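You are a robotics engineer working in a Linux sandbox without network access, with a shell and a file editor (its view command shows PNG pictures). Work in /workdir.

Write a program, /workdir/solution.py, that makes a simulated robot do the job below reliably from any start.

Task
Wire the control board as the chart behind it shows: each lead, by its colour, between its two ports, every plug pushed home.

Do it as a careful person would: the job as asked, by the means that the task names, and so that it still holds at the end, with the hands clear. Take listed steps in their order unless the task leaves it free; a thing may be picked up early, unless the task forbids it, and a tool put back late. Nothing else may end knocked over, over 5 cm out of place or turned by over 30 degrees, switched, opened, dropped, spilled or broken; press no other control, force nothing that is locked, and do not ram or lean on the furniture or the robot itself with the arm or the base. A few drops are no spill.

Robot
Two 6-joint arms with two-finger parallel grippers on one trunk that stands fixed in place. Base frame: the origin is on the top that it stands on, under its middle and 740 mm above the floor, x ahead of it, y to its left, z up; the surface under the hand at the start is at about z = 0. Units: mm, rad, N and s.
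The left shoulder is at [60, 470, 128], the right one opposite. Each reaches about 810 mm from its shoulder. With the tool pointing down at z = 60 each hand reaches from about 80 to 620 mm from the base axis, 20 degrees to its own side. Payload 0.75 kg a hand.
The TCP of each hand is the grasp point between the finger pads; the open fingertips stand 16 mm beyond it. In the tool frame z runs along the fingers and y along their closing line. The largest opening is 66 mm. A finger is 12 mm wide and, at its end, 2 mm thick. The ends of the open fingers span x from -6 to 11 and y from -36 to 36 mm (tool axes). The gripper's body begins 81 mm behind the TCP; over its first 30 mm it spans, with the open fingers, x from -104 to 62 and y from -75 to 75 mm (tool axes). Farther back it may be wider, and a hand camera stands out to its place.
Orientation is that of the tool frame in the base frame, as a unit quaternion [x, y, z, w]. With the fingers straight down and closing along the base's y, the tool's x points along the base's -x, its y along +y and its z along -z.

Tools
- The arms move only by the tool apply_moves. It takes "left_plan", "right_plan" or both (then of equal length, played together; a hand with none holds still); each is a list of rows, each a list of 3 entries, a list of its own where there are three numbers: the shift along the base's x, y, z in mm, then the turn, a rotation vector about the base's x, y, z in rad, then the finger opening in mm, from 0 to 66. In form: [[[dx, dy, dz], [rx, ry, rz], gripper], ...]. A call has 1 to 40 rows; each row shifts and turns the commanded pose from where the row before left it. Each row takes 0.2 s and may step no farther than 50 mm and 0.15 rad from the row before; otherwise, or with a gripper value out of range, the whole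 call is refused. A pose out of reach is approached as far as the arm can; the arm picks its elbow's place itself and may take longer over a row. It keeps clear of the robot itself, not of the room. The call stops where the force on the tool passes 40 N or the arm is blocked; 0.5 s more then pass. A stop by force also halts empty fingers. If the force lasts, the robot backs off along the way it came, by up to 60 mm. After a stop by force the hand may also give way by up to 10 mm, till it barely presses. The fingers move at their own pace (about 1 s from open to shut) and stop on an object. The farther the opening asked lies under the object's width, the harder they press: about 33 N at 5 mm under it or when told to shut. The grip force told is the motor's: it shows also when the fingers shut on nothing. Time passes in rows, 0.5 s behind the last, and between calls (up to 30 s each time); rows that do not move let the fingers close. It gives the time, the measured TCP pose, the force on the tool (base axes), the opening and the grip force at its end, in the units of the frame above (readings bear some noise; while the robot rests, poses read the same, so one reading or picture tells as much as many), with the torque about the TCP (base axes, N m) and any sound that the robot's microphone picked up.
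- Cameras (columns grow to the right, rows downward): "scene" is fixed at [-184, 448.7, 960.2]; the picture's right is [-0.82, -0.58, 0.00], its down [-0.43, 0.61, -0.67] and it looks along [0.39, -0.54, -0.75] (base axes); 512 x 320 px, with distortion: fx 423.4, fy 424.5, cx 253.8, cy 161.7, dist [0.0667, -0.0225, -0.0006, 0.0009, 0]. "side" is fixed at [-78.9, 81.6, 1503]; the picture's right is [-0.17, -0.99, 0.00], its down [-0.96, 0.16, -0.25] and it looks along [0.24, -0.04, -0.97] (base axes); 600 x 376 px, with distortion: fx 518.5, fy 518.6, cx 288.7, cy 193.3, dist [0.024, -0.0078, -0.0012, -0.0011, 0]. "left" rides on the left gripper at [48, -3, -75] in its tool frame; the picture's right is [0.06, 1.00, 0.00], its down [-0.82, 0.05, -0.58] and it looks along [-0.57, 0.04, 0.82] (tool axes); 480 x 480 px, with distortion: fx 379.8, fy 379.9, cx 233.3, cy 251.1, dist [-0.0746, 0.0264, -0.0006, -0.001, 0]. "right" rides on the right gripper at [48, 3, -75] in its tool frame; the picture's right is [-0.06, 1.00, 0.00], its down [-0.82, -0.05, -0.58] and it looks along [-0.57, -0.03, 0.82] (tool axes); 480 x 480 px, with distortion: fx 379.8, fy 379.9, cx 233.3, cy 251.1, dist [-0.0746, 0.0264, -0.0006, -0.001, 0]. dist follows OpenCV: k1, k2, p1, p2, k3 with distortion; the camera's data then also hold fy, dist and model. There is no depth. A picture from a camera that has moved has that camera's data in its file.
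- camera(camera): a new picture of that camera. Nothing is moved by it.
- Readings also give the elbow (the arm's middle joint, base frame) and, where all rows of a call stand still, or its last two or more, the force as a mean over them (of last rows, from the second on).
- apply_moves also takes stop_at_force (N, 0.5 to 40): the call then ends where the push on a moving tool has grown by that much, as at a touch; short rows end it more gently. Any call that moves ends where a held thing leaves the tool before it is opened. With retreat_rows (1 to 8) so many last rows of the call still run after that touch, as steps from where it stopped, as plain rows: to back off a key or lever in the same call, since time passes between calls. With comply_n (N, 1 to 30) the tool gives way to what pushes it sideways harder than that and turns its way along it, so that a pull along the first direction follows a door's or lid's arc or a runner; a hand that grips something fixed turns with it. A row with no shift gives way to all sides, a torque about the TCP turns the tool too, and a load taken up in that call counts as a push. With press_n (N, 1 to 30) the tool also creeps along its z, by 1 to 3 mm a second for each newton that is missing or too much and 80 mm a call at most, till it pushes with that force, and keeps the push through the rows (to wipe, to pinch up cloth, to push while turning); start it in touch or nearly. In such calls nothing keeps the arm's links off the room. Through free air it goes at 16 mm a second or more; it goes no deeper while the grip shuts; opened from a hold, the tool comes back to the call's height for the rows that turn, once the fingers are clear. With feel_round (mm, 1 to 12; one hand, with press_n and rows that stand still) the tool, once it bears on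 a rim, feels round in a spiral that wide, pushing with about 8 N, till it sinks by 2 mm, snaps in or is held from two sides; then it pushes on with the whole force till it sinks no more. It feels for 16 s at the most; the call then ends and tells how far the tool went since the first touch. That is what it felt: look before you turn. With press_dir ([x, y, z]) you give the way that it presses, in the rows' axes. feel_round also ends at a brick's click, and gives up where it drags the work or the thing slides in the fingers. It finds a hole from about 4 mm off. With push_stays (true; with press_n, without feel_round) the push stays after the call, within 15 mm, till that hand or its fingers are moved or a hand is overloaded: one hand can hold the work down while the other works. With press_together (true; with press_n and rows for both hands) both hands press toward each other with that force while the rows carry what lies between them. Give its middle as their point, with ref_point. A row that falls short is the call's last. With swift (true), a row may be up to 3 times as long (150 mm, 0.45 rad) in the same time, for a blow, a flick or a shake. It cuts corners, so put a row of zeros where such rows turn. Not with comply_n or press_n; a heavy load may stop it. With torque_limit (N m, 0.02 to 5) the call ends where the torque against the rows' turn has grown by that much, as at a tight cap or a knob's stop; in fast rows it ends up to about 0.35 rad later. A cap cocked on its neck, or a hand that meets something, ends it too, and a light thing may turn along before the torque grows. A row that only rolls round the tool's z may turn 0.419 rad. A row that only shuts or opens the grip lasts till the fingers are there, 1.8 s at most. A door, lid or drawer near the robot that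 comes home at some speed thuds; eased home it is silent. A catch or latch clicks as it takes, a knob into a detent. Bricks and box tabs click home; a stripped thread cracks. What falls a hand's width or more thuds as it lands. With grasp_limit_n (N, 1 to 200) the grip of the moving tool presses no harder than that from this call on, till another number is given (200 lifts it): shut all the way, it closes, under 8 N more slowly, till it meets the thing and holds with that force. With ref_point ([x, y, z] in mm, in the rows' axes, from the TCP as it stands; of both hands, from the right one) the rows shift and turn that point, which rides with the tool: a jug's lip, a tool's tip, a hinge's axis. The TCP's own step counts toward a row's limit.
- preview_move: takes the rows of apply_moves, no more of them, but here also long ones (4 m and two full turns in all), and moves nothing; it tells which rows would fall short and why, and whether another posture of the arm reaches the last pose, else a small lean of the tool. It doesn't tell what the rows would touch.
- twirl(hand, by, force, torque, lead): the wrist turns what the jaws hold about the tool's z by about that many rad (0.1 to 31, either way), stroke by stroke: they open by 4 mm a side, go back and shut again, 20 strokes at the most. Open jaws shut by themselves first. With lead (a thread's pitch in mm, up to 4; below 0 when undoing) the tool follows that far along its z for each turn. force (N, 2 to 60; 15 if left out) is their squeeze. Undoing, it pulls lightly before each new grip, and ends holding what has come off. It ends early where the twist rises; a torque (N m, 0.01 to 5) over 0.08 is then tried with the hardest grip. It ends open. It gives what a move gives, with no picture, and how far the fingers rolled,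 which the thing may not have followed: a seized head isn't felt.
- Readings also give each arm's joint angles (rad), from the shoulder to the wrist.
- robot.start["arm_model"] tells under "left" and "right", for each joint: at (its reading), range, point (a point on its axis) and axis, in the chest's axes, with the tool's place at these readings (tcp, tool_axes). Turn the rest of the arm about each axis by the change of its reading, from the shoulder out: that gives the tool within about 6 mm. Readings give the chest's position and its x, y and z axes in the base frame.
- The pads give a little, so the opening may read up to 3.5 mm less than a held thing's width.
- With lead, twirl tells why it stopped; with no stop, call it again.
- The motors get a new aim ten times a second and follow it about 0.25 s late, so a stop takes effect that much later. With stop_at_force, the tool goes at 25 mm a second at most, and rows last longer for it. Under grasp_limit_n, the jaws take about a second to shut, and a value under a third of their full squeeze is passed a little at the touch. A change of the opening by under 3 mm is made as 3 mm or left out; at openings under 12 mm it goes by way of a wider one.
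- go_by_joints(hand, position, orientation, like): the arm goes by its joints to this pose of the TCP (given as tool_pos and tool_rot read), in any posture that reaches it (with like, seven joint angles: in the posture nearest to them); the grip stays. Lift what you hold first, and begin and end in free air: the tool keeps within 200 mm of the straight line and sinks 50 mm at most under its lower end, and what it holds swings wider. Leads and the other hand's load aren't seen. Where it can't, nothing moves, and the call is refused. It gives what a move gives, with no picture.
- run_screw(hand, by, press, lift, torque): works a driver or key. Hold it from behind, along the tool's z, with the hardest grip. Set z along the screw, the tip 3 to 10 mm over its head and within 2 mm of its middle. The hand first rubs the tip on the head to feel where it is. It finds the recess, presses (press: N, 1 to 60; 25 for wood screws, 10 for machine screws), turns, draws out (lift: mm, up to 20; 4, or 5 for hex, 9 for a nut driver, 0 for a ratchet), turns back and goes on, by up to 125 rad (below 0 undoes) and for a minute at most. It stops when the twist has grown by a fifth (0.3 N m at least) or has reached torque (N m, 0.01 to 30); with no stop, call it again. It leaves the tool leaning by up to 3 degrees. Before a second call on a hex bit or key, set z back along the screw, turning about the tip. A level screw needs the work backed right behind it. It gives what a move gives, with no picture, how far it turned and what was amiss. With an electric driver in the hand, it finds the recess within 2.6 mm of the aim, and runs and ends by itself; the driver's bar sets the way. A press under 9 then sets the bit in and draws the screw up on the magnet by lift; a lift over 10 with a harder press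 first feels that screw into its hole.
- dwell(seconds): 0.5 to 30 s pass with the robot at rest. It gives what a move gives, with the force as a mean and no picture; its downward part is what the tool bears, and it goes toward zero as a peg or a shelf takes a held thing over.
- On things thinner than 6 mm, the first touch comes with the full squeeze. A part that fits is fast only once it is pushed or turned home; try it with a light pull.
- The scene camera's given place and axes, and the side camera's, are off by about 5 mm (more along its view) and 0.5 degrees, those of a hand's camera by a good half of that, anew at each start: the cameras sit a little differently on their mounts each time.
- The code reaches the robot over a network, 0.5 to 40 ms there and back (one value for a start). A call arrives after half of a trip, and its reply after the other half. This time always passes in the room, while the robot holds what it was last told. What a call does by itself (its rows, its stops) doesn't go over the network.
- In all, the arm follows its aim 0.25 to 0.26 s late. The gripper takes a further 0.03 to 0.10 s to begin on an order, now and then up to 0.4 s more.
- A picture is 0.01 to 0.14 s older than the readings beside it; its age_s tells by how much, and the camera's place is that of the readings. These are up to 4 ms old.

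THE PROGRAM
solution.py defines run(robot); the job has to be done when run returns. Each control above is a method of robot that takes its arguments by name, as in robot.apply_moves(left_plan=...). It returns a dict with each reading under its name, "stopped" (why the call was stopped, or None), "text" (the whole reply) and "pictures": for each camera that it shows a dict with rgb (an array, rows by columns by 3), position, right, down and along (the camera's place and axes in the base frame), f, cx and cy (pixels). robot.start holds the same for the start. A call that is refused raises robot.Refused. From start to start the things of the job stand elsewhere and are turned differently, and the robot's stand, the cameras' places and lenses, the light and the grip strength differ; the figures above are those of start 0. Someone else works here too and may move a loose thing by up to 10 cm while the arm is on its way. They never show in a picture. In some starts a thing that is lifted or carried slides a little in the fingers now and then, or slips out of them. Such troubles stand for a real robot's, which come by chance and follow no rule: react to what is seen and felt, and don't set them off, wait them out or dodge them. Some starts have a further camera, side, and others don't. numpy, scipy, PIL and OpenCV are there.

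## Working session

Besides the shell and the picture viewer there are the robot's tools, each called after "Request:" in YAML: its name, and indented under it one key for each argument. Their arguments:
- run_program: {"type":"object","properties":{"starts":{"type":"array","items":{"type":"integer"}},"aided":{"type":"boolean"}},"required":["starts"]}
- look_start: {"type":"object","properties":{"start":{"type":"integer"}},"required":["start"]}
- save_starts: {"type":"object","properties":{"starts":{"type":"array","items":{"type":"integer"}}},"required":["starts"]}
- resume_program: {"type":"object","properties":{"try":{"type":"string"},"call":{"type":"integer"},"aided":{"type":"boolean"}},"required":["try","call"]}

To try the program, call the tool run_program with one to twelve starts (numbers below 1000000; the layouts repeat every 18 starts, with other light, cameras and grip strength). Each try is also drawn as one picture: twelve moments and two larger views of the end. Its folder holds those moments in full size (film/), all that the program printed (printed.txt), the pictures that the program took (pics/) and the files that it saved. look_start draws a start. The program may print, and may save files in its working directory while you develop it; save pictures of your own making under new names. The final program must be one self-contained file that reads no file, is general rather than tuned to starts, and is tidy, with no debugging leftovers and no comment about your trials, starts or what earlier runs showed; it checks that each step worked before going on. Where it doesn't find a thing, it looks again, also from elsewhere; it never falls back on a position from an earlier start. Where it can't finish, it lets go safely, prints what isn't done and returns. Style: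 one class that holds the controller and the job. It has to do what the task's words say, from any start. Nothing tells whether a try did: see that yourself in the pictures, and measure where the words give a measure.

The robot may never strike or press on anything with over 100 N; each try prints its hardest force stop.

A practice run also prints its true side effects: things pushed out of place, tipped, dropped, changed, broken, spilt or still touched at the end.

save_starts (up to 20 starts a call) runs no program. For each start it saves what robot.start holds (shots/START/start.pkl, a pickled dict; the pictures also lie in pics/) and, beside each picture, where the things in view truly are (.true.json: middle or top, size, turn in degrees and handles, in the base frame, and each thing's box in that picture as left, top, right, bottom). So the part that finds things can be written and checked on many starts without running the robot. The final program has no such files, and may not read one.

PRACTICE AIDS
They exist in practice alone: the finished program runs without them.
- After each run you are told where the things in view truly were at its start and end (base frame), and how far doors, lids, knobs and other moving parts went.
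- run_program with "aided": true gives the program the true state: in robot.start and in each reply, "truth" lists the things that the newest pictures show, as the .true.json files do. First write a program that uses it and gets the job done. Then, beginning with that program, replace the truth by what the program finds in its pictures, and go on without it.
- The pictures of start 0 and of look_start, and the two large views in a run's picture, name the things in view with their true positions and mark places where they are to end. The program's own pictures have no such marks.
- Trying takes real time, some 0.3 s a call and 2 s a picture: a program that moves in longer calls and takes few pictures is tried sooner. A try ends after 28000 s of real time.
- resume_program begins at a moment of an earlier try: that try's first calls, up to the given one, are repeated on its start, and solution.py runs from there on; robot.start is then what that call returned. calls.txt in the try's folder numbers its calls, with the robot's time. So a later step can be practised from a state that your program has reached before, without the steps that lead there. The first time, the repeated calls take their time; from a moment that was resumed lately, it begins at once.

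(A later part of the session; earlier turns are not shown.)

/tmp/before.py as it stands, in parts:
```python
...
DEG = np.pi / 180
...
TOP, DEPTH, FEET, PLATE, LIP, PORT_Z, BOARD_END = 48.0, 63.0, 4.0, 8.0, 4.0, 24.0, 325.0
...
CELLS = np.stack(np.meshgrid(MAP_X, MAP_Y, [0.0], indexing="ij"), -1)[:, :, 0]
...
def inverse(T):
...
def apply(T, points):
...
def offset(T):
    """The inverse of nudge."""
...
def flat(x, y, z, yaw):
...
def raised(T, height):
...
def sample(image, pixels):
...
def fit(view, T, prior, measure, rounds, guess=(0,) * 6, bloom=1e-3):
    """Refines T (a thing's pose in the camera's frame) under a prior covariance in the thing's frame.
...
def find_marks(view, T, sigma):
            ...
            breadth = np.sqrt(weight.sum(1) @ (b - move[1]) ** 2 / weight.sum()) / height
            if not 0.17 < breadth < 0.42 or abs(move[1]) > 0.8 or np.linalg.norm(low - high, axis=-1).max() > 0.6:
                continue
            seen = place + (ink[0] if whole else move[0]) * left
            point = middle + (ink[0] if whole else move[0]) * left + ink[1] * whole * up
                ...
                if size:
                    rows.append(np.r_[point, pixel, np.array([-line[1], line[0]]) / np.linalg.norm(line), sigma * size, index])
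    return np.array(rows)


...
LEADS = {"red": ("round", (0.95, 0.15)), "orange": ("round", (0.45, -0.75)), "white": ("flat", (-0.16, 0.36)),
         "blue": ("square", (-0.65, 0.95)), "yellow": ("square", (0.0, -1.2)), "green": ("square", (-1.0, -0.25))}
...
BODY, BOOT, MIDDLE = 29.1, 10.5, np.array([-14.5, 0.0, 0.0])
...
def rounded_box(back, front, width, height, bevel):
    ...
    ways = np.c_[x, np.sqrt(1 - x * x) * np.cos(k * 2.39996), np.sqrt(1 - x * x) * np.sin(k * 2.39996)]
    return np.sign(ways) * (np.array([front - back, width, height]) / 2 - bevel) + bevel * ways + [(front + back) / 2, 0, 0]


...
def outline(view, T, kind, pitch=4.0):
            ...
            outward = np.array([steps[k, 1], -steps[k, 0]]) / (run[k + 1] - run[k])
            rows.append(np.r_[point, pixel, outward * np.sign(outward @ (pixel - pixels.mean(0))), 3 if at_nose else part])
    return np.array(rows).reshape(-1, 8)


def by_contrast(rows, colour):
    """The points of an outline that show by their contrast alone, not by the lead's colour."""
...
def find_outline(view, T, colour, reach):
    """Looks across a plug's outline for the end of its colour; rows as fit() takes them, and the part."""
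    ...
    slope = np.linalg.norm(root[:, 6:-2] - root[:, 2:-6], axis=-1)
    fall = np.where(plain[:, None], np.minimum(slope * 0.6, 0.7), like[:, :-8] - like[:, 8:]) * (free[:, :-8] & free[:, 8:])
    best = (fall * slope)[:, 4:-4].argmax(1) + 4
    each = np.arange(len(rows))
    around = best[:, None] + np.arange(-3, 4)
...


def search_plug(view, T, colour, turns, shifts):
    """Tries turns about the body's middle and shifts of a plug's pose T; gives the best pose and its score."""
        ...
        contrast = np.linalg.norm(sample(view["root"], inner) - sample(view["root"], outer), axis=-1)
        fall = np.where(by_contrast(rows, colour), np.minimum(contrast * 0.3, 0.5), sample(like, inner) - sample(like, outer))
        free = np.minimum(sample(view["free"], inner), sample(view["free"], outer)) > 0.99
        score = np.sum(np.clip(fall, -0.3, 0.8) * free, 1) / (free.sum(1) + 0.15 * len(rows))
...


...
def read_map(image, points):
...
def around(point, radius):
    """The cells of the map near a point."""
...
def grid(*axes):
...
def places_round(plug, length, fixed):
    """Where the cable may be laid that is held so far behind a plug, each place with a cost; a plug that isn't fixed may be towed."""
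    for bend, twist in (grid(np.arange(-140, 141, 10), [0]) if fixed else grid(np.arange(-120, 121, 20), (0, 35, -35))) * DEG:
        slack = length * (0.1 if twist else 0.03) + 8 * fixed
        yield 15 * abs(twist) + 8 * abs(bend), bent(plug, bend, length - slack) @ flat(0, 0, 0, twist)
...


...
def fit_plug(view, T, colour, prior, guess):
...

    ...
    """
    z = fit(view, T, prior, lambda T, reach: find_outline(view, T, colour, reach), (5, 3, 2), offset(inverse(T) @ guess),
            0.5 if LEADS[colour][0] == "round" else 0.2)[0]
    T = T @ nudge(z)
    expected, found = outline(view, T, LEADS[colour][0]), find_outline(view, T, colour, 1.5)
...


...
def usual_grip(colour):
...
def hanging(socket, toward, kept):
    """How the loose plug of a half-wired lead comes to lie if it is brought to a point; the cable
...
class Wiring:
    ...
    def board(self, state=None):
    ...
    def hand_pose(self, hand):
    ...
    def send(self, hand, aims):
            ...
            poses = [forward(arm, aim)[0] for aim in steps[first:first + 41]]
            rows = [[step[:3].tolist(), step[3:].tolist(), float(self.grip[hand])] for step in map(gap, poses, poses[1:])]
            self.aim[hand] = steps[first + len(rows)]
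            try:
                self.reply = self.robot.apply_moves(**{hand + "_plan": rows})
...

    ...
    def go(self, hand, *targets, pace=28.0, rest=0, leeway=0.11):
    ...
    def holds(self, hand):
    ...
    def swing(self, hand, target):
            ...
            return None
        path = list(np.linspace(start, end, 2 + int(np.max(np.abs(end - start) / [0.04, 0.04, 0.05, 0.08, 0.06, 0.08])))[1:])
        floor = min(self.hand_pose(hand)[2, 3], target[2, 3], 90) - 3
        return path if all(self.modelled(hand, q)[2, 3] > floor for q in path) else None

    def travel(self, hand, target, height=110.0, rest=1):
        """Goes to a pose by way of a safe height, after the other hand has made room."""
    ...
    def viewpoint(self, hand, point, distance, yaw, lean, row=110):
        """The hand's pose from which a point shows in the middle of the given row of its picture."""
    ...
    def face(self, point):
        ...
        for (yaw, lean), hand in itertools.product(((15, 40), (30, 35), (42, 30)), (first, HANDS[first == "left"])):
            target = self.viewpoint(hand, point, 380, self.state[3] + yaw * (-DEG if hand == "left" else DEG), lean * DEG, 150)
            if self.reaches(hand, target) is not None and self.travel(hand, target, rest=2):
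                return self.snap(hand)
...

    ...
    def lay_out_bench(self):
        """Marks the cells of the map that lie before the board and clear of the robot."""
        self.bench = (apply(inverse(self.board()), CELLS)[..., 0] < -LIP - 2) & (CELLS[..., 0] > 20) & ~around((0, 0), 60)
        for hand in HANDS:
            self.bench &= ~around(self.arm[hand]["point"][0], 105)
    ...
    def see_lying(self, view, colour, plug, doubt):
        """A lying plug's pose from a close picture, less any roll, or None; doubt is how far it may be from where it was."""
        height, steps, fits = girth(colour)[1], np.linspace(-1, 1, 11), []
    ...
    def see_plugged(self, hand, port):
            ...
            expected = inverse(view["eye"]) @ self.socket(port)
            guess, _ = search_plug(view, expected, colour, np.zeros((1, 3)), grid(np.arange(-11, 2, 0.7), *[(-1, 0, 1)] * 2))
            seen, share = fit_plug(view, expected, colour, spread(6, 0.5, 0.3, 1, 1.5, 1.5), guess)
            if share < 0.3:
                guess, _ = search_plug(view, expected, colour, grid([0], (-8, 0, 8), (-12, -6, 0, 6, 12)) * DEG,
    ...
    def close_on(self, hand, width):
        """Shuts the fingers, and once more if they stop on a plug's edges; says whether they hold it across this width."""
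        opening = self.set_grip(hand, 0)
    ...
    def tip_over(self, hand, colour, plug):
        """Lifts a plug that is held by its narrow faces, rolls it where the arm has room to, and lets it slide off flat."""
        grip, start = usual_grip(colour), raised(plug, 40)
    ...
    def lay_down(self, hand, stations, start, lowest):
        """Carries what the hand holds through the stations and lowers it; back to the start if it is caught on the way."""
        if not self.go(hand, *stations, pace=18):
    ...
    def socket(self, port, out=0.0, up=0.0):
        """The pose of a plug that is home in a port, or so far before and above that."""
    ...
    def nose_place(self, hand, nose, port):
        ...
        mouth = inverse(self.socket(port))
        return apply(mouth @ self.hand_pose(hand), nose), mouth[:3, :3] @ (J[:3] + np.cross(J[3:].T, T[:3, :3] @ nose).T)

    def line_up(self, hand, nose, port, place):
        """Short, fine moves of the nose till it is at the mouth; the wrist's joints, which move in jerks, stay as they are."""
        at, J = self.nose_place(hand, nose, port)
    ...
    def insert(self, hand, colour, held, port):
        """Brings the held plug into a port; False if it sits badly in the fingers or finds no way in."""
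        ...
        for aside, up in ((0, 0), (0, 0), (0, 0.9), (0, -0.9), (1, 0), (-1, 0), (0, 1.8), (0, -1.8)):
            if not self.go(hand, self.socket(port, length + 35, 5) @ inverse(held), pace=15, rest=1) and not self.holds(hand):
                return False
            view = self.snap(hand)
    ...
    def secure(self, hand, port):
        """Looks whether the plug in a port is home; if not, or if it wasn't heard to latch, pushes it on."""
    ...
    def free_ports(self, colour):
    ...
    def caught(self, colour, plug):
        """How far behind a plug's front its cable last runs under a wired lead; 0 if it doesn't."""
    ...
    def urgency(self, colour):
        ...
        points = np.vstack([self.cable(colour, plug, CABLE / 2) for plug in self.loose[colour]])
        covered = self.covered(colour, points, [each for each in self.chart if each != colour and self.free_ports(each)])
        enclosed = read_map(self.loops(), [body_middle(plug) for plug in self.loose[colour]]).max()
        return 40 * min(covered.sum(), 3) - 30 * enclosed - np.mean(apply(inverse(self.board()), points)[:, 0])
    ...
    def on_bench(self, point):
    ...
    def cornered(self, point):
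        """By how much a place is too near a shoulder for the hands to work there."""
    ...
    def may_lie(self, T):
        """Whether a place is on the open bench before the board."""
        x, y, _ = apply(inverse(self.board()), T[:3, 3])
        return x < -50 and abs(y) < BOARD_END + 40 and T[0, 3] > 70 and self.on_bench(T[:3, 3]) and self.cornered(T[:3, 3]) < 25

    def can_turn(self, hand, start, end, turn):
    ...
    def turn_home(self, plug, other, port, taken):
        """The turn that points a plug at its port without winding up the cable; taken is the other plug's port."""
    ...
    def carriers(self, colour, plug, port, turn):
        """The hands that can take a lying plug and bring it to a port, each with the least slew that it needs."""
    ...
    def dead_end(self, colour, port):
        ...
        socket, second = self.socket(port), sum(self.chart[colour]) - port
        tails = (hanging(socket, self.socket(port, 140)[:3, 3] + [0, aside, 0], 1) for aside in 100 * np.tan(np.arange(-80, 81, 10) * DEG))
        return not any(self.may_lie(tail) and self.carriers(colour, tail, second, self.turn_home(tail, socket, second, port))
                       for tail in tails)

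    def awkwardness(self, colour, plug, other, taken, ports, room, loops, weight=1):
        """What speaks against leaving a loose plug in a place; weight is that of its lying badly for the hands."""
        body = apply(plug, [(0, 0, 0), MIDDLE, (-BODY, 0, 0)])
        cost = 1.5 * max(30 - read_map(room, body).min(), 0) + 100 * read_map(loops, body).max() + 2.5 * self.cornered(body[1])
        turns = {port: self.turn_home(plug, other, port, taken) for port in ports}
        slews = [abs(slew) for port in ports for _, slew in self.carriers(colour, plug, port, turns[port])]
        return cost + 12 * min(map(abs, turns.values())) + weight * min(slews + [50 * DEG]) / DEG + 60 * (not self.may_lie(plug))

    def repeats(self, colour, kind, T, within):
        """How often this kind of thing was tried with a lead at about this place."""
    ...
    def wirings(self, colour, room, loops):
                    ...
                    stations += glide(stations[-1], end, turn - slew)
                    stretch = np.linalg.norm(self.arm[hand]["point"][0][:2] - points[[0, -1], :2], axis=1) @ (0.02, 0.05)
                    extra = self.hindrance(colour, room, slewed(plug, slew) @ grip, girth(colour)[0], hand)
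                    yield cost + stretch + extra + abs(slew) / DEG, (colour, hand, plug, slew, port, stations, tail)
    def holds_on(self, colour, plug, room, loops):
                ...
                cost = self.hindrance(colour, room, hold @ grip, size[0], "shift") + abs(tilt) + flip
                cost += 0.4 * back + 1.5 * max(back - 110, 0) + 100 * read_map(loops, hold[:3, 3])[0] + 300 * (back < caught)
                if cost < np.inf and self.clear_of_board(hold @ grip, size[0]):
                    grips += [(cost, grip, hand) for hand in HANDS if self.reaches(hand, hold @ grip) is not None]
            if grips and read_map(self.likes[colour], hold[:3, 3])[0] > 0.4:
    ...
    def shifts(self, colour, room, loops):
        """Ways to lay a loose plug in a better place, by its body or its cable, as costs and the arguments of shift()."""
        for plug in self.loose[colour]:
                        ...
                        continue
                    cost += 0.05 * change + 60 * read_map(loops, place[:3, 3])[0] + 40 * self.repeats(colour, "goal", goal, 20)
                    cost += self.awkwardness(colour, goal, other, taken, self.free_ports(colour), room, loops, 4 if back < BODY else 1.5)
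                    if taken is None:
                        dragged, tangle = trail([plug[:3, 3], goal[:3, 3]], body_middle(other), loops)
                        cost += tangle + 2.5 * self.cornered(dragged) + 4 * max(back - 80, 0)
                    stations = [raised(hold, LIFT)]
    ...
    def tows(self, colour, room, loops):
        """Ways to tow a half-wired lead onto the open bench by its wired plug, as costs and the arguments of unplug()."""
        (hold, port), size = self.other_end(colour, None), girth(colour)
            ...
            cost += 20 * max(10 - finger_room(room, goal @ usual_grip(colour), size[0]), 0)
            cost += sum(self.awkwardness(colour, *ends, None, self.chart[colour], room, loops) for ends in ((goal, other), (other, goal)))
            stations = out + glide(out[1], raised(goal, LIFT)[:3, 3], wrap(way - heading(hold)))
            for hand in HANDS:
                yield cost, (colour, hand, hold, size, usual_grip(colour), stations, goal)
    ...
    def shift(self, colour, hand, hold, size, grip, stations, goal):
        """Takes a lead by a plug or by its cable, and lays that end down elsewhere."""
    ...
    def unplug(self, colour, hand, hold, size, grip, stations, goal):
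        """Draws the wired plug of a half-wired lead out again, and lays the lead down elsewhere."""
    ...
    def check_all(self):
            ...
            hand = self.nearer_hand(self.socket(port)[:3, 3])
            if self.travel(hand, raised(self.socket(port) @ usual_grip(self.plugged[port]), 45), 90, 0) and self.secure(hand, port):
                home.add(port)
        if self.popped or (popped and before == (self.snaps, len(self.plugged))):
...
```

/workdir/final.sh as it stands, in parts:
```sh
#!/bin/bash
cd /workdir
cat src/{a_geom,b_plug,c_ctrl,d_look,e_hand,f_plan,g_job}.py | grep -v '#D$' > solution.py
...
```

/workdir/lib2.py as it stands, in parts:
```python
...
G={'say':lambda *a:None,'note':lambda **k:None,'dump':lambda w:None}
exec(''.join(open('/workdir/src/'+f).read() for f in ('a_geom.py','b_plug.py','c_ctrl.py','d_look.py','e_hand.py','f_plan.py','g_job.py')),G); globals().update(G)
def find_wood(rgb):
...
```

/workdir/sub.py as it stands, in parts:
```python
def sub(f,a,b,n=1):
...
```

```bash
cd /workdir && cat sub.py && cat > /tmp/reflow.py <<'EOF'
import sys; sys.path.insert(0, '/workdir')
from sub import sub
sub('a_geom.py', '''                    rows.append(np.r_[point, pixel, np.array([-line[1], line[0]]) / np.linalg.norm(line), sigma * size, index])
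''', '''                    across = np.array([-line[1], line[0]]) / np.linalg.norm(line)
                    rows.append(np.r_[point, pixel, across, sigma * size, index])
''')
sub('b_plug.py', '''    return np.sign(ways) * (np.array([front - back, width, height]) / 2 - bevel) + bevel * ways + [(front + back) / 2, 0, 0]
''', '''    corners = np.sign(ways) * (np.array([front - back, width, height]) / 2 - bevel)
    return corners + bevel * ways + [(front + back) / 2, 0, 0]
''')
sub('b_plug.py', '''            rows.append(np.r_[point, pixel, outward * np.sign(outward @ (pixel - pixels.mean(0))), 3 if at_nose else part])
''', '''            outward *= np.sign(outward @ (pixel - pixels.mean(0)))
            rows.append(np.r_[point, pixel, outward, 3 if at_nose else part])
''')
sub('b_plug.py', '''    fall = np.where(plain[:, None], np.minimum(slope * 0.6, 0.7), like[:, :-8] - like[:, 8:]) * (free[:, :-8] & free[:, 8:])
''', '''    fall = np.where(plain[:, None], np.minimum(slope * 0.6, 0.7), like[:, :-8] - like[:, 8:])
    fall *= free[:, :-8] & free[:, 8:]
''')
sub('b_plug.py', '''        fall = np.where(by_contrast(rows, colour), np.minimum(contrast * 0.3, 0.5), sample(like, inner) - sample(like, outer))
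''', '''        fall = sample(like, inner) - sample(like, outer)
        fall = np.where(by_contrast(rows, colour), np.minimum(contrast * 0.3, 0.5), fall)
''')
sub('b_plug.py', '''    """Where the cable may be laid that is held so far behind a plug, each place with a cost; a plug that isn't fixed may be towed."""
    for bend, twist in (grid(np.arange(-140, 141, 10), [0]) if fixed else grid(np.arange(-120, 121, 20), (0, 35, -35))) * DEG:
''', '''    """Costs and places for laying down a cable that is held so far behind a plug; a loose plug may be towed."""
    shapes = grid(np.arange(-140, 141, 10), [0]) if fixed else grid(np.arange(-120, 121, 20), (0, 35, -35))
    for bend, twist in shapes * DEG:
''')
sub('b_plug.py', '''    z = fit(view, T, prior, lambda T, reach: find_outline(view, T, colour, reach), (5, 3, 2), offset(inverse(T) @ guess),
            0.5 if LEADS[colour][0] == "round" else 0.2)[0]
''', '''    z = fit(view, T, prior, lambda T, reach: find_outline(view, T, colour, reach), (5, 3, 2),
            offset(inverse(T) @ guess), 0.5 if LEADS[colour][0] == "round" else 0.2)[0]
''')
sub('c_ctrl.py', '''            rows = [[step[:3].tolist(), step[3:].tolist(), float(self.grip[hand])] for step in map(gap, poses, poses[1:])]
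''', '''            rows = [[step[:3].tolist(), step[3:].tolist(), float(self.grip[hand])]
                    for step in map(gap, poses, poses[1:])]
''')
sub('d_look.py', '''        path = list(np.linspace(start, end, 2 + int(np.max(np.abs(end - start) / [0.04, 0.04, 0.05, 0.08, 0.06, 0.08])))[1:])
''', '''        count = 2 + int(np.max(np.abs(end - start) / [0.04, 0.04, 0.05, 0.08, 0.06, 0.08]))
        path = list(np.linspace(start, end, count)[1:])
''')
sub('d_look.py', '''            target = self.viewpoint(hand, point, 380, self.state[3] + yaw * (-DEG if hand == "left" else DEG), lean * DEG, 150)
''', '''            inward = yaw * (-DEG if hand == "left" else DEG)
            target = self.viewpoint(hand, point, 380, self.state[3] + inward, lean * DEG, 150)
''')
sub('d_look.py', '''        self.bench = (apply(inverse(self.board()), CELLS)[..., 0] < -LIP - 2) & (CELLS[..., 0] > 20) & ~around((0, 0), 60)
''', '''        before = apply(inverse(self.board()), CELLS)[..., 0] < -LIP - 2
        self.bench = before & (CELLS[..., 0] > 20) & ~around((0, 0), 60)
''')
sub('e_hand.py', '''"""A lying plug's pose from a close picture, less any roll, or None; doubt is how far it may be from where it was."""''',
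 '''"""A lying plug's pose from a close picture, less any roll, or None; it may be off its place by doubt."""''')
sub('e_hand.py', '''            guess, _ = search_plug(view, expected, colour, np.zeros((1, 3)), grid(np.arange(-11, 2, 0.7), *[(-1, 0, 1)] * 2))
''', '''            guess, _ = search_plug(view, expected, colour, np.zeros((1, 3)),
                                   grid(np.arange(-11, 2, 0.7), (-1, 0, 1), (-1, 0, 1)))
''')
sub('e_hand.py', '''"""Shuts the fingers, and once more if they stop on a plug's edges; says whether they hold it across this width."""''',
 '''"""Shuts the fingers, once more if they stop on a plug's edges; says whether they hold it by this width."""''')
sub('e_hand.py', '''"""Lifts a plug that is held by its narrow faces, rolls it where the arm has room to, and lets it slide off flat."""''',
 '''"""Lifts a plug held by its narrow faces, rolls it where the arm has room to, and lets it slide off flat."""''')
sub('e_hand.py', '''"""Carries what the hand holds through the stations and lowers it; back to the start if it is caught on the way."""''',
 '''"""Carries what the hand holds through the stations and lowers it; back to the start if it gets caught."""''')
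sub('e_hand.py', '''        return apply(mouth @ self.hand_pose(hand), nose), mouth[:3, :3] @ (J[:3] + np.cross(J[3:].T, T[:3, :3] @ nose).T)
''', '''        shifts = J[:3] + np.cross(J[3:].T, T[:3, :3] @ nose).T
        return apply(mouth @ self.hand_pose(hand), nose), mouth[:3, :3] @ shifts
''')
sub('e_hand.py', '''"""Short, fine moves of the nose till it is at the mouth; the wrist's joints, which move in jerks, stay as they are."""''',
 '''"""Short, fine moves of the nose till it is at the mouth; the wrist's joints, which move in jerks, rest."""''')
sub('e_hand.py', '''            if not self.go(hand, self.socket(port, length + 35, 5) @ inverse(held), pace=15, rest=1) and not self.holds(hand):
''', '''            arrived = self.go(hand, self.socket(port, length + 35, 5) @ inverse(held), pace=15, rest=1)
            if not arrived and not self.holds(hand):
''')
sub('f_plan.py', '''        covered = self.covered(colour, points, [each for each in self.chart if each != colour and self.free_ports(each)])
''', '''        others = [each for each in self.chart if each != colour and self.free_ports(each)]
        covered = self.covered(colour, points, others)
''')
sub('f_plan.py', '''        return x < -50 and abs(y) < BOARD_END + 40 and T[0, 3] > 70 and self.on_bench(T[:3, 3]) and self.cornered(T[:3, 3]) < 25
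''', '''        return (x < -50 and abs(y) < BOARD_END + 40 and T[0, 3] > 70
                and self.on_bench(T[:3, 3]) and self.cornered(T[:3, 3]) < 25)
''')
sub('f_plan.py', '''        tails = (hanging(socket, self.socket(port, 140)[:3, 3] + [0, aside, 0], 1) for aside in 100 * np.tan(np.arange(-80, 81, 10) * DEG))
        return not any(self.may_lie(tail) and self.carriers(colour, tail, second, self.turn_home(tail, socket, second, port))
                       for tail in tails)
''', '''        for aside in 100 * np.tan(np.arange(-80, 81, 10) * DEG):
            tail = hanging(socket, self.socket(port, 140)[:3, 3] + [0, aside, 0], 1)
            if self.may_lie(tail) and self.carriers(colour, tail, second, self.turn_home(tail, socket, second, port)):
                return False
        return True
''')
sub('f_plan.py', '''        cost = 1.5 * max(30 - read_map(room, body).min(), 0) + 100 * read_map(loops, body).max() + 2.5 * self.cornered(body[1])
''', '''        cost = 1.5 * max(30 - read_map(room, body).min(), 0) + 100 * read_map(loops, body).max()
        cost += 2.5 * self.cornered(body[1]) + 60 * (not self.may_lie(plug))
''')
sub('f_plan.py', '''weight * min(slews + [50 * DEG]) / DEG + 60 * (not self.may_lie(plug))
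''', '''weight * min(slews + [50 * DEG]) / DEG
''')
sub('f_plan.py', '''                    stretch = np.linalg.norm(self.arm[hand]["point"][0][:2] - points[[0, -1], :2], axis=1) @ (0.02, 0.05)
''', '''                    shoulder = self.arm[hand]["point"][0][:2]
                    stretch = np.linalg.norm(shoulder - points[[0, -1], :2], axis=1) @ (0.02, 0.05)
''')
sub('f_plan.py', '''                cost += 0.4 * back + 1.5 * max(back - 110, 0) + 100 * read_map(loops, hold[:3, 3])[0] + 300 * (back < caught)
''', '''                cost += 0.4 * back + 1.5 * max(back - 110, 0)
                cost += 100 * read_map(loops, hold[:3, 3])[0] + 300 * (back < caught)
''')
sub('f_plan.py', '''"""Ways to lay a loose plug in a better place, by its body or its cable, as costs and the arguments of shift()."""''',
 '''"""Ways to lay a loose plug in a better place, by its body or cable, as costs and arguments of shift()."""''')
sub('f_plan.py', '''                    cost += 0.05 * change + 60 * read_map(loops, place[:3, 3])[0] + 40 * self.repeats(colour, "goal", goal, 20)
                    cost += self.awkwardness(colour, goal, other, taken, self.free_ports(colour), room, loops, 4 if back < BODY else 1.5)
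''', '''                    cost += 0.05 * change + 60 * read_map(loops, place[:3, 3])[0]
                    cost += 40 * self.repeats(colour, "goal", goal, 20)
                    cost += self.awkwardness(colour, goal, other, taken, self.free_ports(colour), room, loops,
                                             4 if back < BODY else 1.5)
''')
sub('f_plan.py', '''"""Ways to tow a half-wired lead onto the open bench by its wired plug, as costs and the arguments of unplug()."""''',
 '''"""Ways to tow a half-wired lead onto the open bench by its wired plug, as costs and arguments of unplug()."""''')
sub('f_plan.py', '''            cost += sum(self.awkwardness(colour, *ends, None, self.chart[colour], room, loops) for ends in ((goal, other), (other, goal)))
''', '''            cost += sum(self.awkwardness(colour, *ends, None, self.chart[colour], room, loops)
                        for ends in ((goal, other), (other, goal)))
''')
sub('g_job.py', '''            if self.travel(hand, raised(self.socket(port) @ usual_grip(self.plugged[port]), 45), 90, 0) and self.secure(hand, port):
''', '''            above = raised(self.socket(port) @ usual_grip(self.plugged[port]), 45)
            if self.travel(hand, above, 90, 0) and self.secure(hand, port):
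''')
EOF
python /tmp/reflow.py && ./final.sh && diff <(python -c "import ast;print(ast.unparse(ast.parse(open('/tmp/before.py').read())))") <(python -c "import ast;print(ast.unparse(ast.parse(open('solution.py').read())))") | grep '^>' | cut -c1-170
```

```text
def sub(f,a,b,n=1):
    f='/workdir/src/'+f; s=open(f).read(); assert s.count(a)>=1,(f,a); assert n==0 or s.count(a)==1,('ambiguous',f,a); open(f,'w').write(s.replace(a,b))
1960 lines; longest 120 ; over 120: 0
>                     across = np.array([-line[1], line[0]]) / np.linalg.norm(line)
>                     rows.append(np.r_[point, pixel, across, sigma * size, index])
>     corners = np.sign(ways) * (np.array([front - back, width, height]) / 2 - bevel)
>     return corners + bevel * ways + [(front + back) / 2, 0, 0]
>             outward *= np.sign(outward @ (pixel - pixels.mean(0)))
>             rows.append(np.r_[point, pixel, outward, 3 if at_nose else part])
>     fall = np.where(plain[:, None], np.minimum(slope * 0.6, 0.7), like[:, :-8] - like[:, 8:])
>     fall *= free[:, :-8] & free[:, 8:]
>         fall = sample(like, inner) - sample(like, outer)
>         fall = np.where(by_contrast(rows, colour), np.minimum(contrast * 0.3, 0.5), fall)
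>     """Costs and places for laying down a cable that is held so far behind a plug; a loose plug may be towed."""
>     shapes = grid(np.arange(-140, 141, 10), [0]) if fixed else grid(np.arange(-120, 121, 20), (0, 35, -35))
>     for bend, twist in shapes * DEG:
>         count = 2 + int(np.max(np.abs(end - start) / [0.04, 0.04, 0.05, 0.08, 0.06, 0.08]))
>         path = list(np.linspace(start, end, count)[1:])
>             inward = yaw * (-DEG if hand == 'left' else DEG)
>             target = self.viewpoint(hand, point, 380, self.state[3] + inward, lean * DEG, 150)
>         before = apply(inverse(self.board()), CELLS)[..., 0] < -LIP - 2
>         self.bench = before & (CELLS[..., 0] > 20) & ~around((0, 0), 60)
>         """A lying plug's pose from a close picture, less any roll, or None; it may be off its place by doubt."""
>             guess, _ = search_plug(view, expected, colour, np.zeros((1, 3)), grid(np.arange(-11, 2, 0.7), (-1, 0, 1), (-1, 0, 1)))
>         """Shuts the fingers, once more if they stop on a plug's edges; says whether they hold it by this width."""
>         """Lifts a plug held by its narrow faces, rolls it where the arm has room to, and lets it slide off flat."""
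>         """Carries what the hand holds through the stations and lowers it; back to the start if it gets caught."""
>         shifts = J[:3] + np.cross(J[3:].T, T[:3, :3] @ nose).T
>         return (apply(mouth @ self.hand_pose(hand), nose), mouth[:3, :3] @ shifts)
>         """Short, fine moves of the nose till it is at the mouth; the wrist's joints, which move in jerks, rest."""
>             arrived = self.go(hand, self.socket(port, length + 35, 5) @ inverse(held), pace=15, rest=1)
>             if not arrived and (not self.holds(hand)):
>         others = [each for each in self.chart if each != colour and self.free_ports(each)]
>         covered = self.covered(colour, points, others)
>         for aside in 100 * np.tan(np.arange(-80, 81, 10) * DEG):
>             tail = hanging(socket, self.socket(port, 140)[:3, 3] + [0, aside, 0], 1)
>             if self.may_lie(tail) and self.carriers(colour, tail, second, self.turn_home(tail, socket, second, port)):
>                 return False
>         return True
>         cost = 1.5 * max(30 - read_map(room, body).min(), 0) + 100 * read_map(loops, body).max()
>         cost += 2.5 * self.cornered(body[1]) + 60 * (not self.may_lie(plug))
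>         return cost + 12 * min(map(abs, turns.values())) + weight * min(slews + [50 * DEG]) / DEG
>                     shoulder = self.arm[hand]['point'][0][:2]
>                     stretch = np.linalg.norm(shoulder - points[[0, -1], :2], axis=1) @ (0.02, 0.05)
>                 cost += 0.4 * back + 1.5 * max(back - 110, 0)
>                 cost += 100 * read_map(loops, hold[:3, 3])[0] + 300 * (back < caught)
>         """Ways to lay a loose plug in a better place, by its body or cable, as costs and arguments of shift()."""
>                     cost += 0.05 * change + 60 * read_map(loops, place[:3, 3])[0]
>                     cost += 40 * self.repeats(colour, 'goal', goal, 20)
>         """Ways to tow a half-wired lead onto the open bench by its wired plug, as costs and arguments of unplug()."""
>             above = raised(self.socket(port) @ usual_grip(self.plugged[port]), 45)
>             if self.travel(hand, above, 90, 0) and self.secure(hand, port):
```

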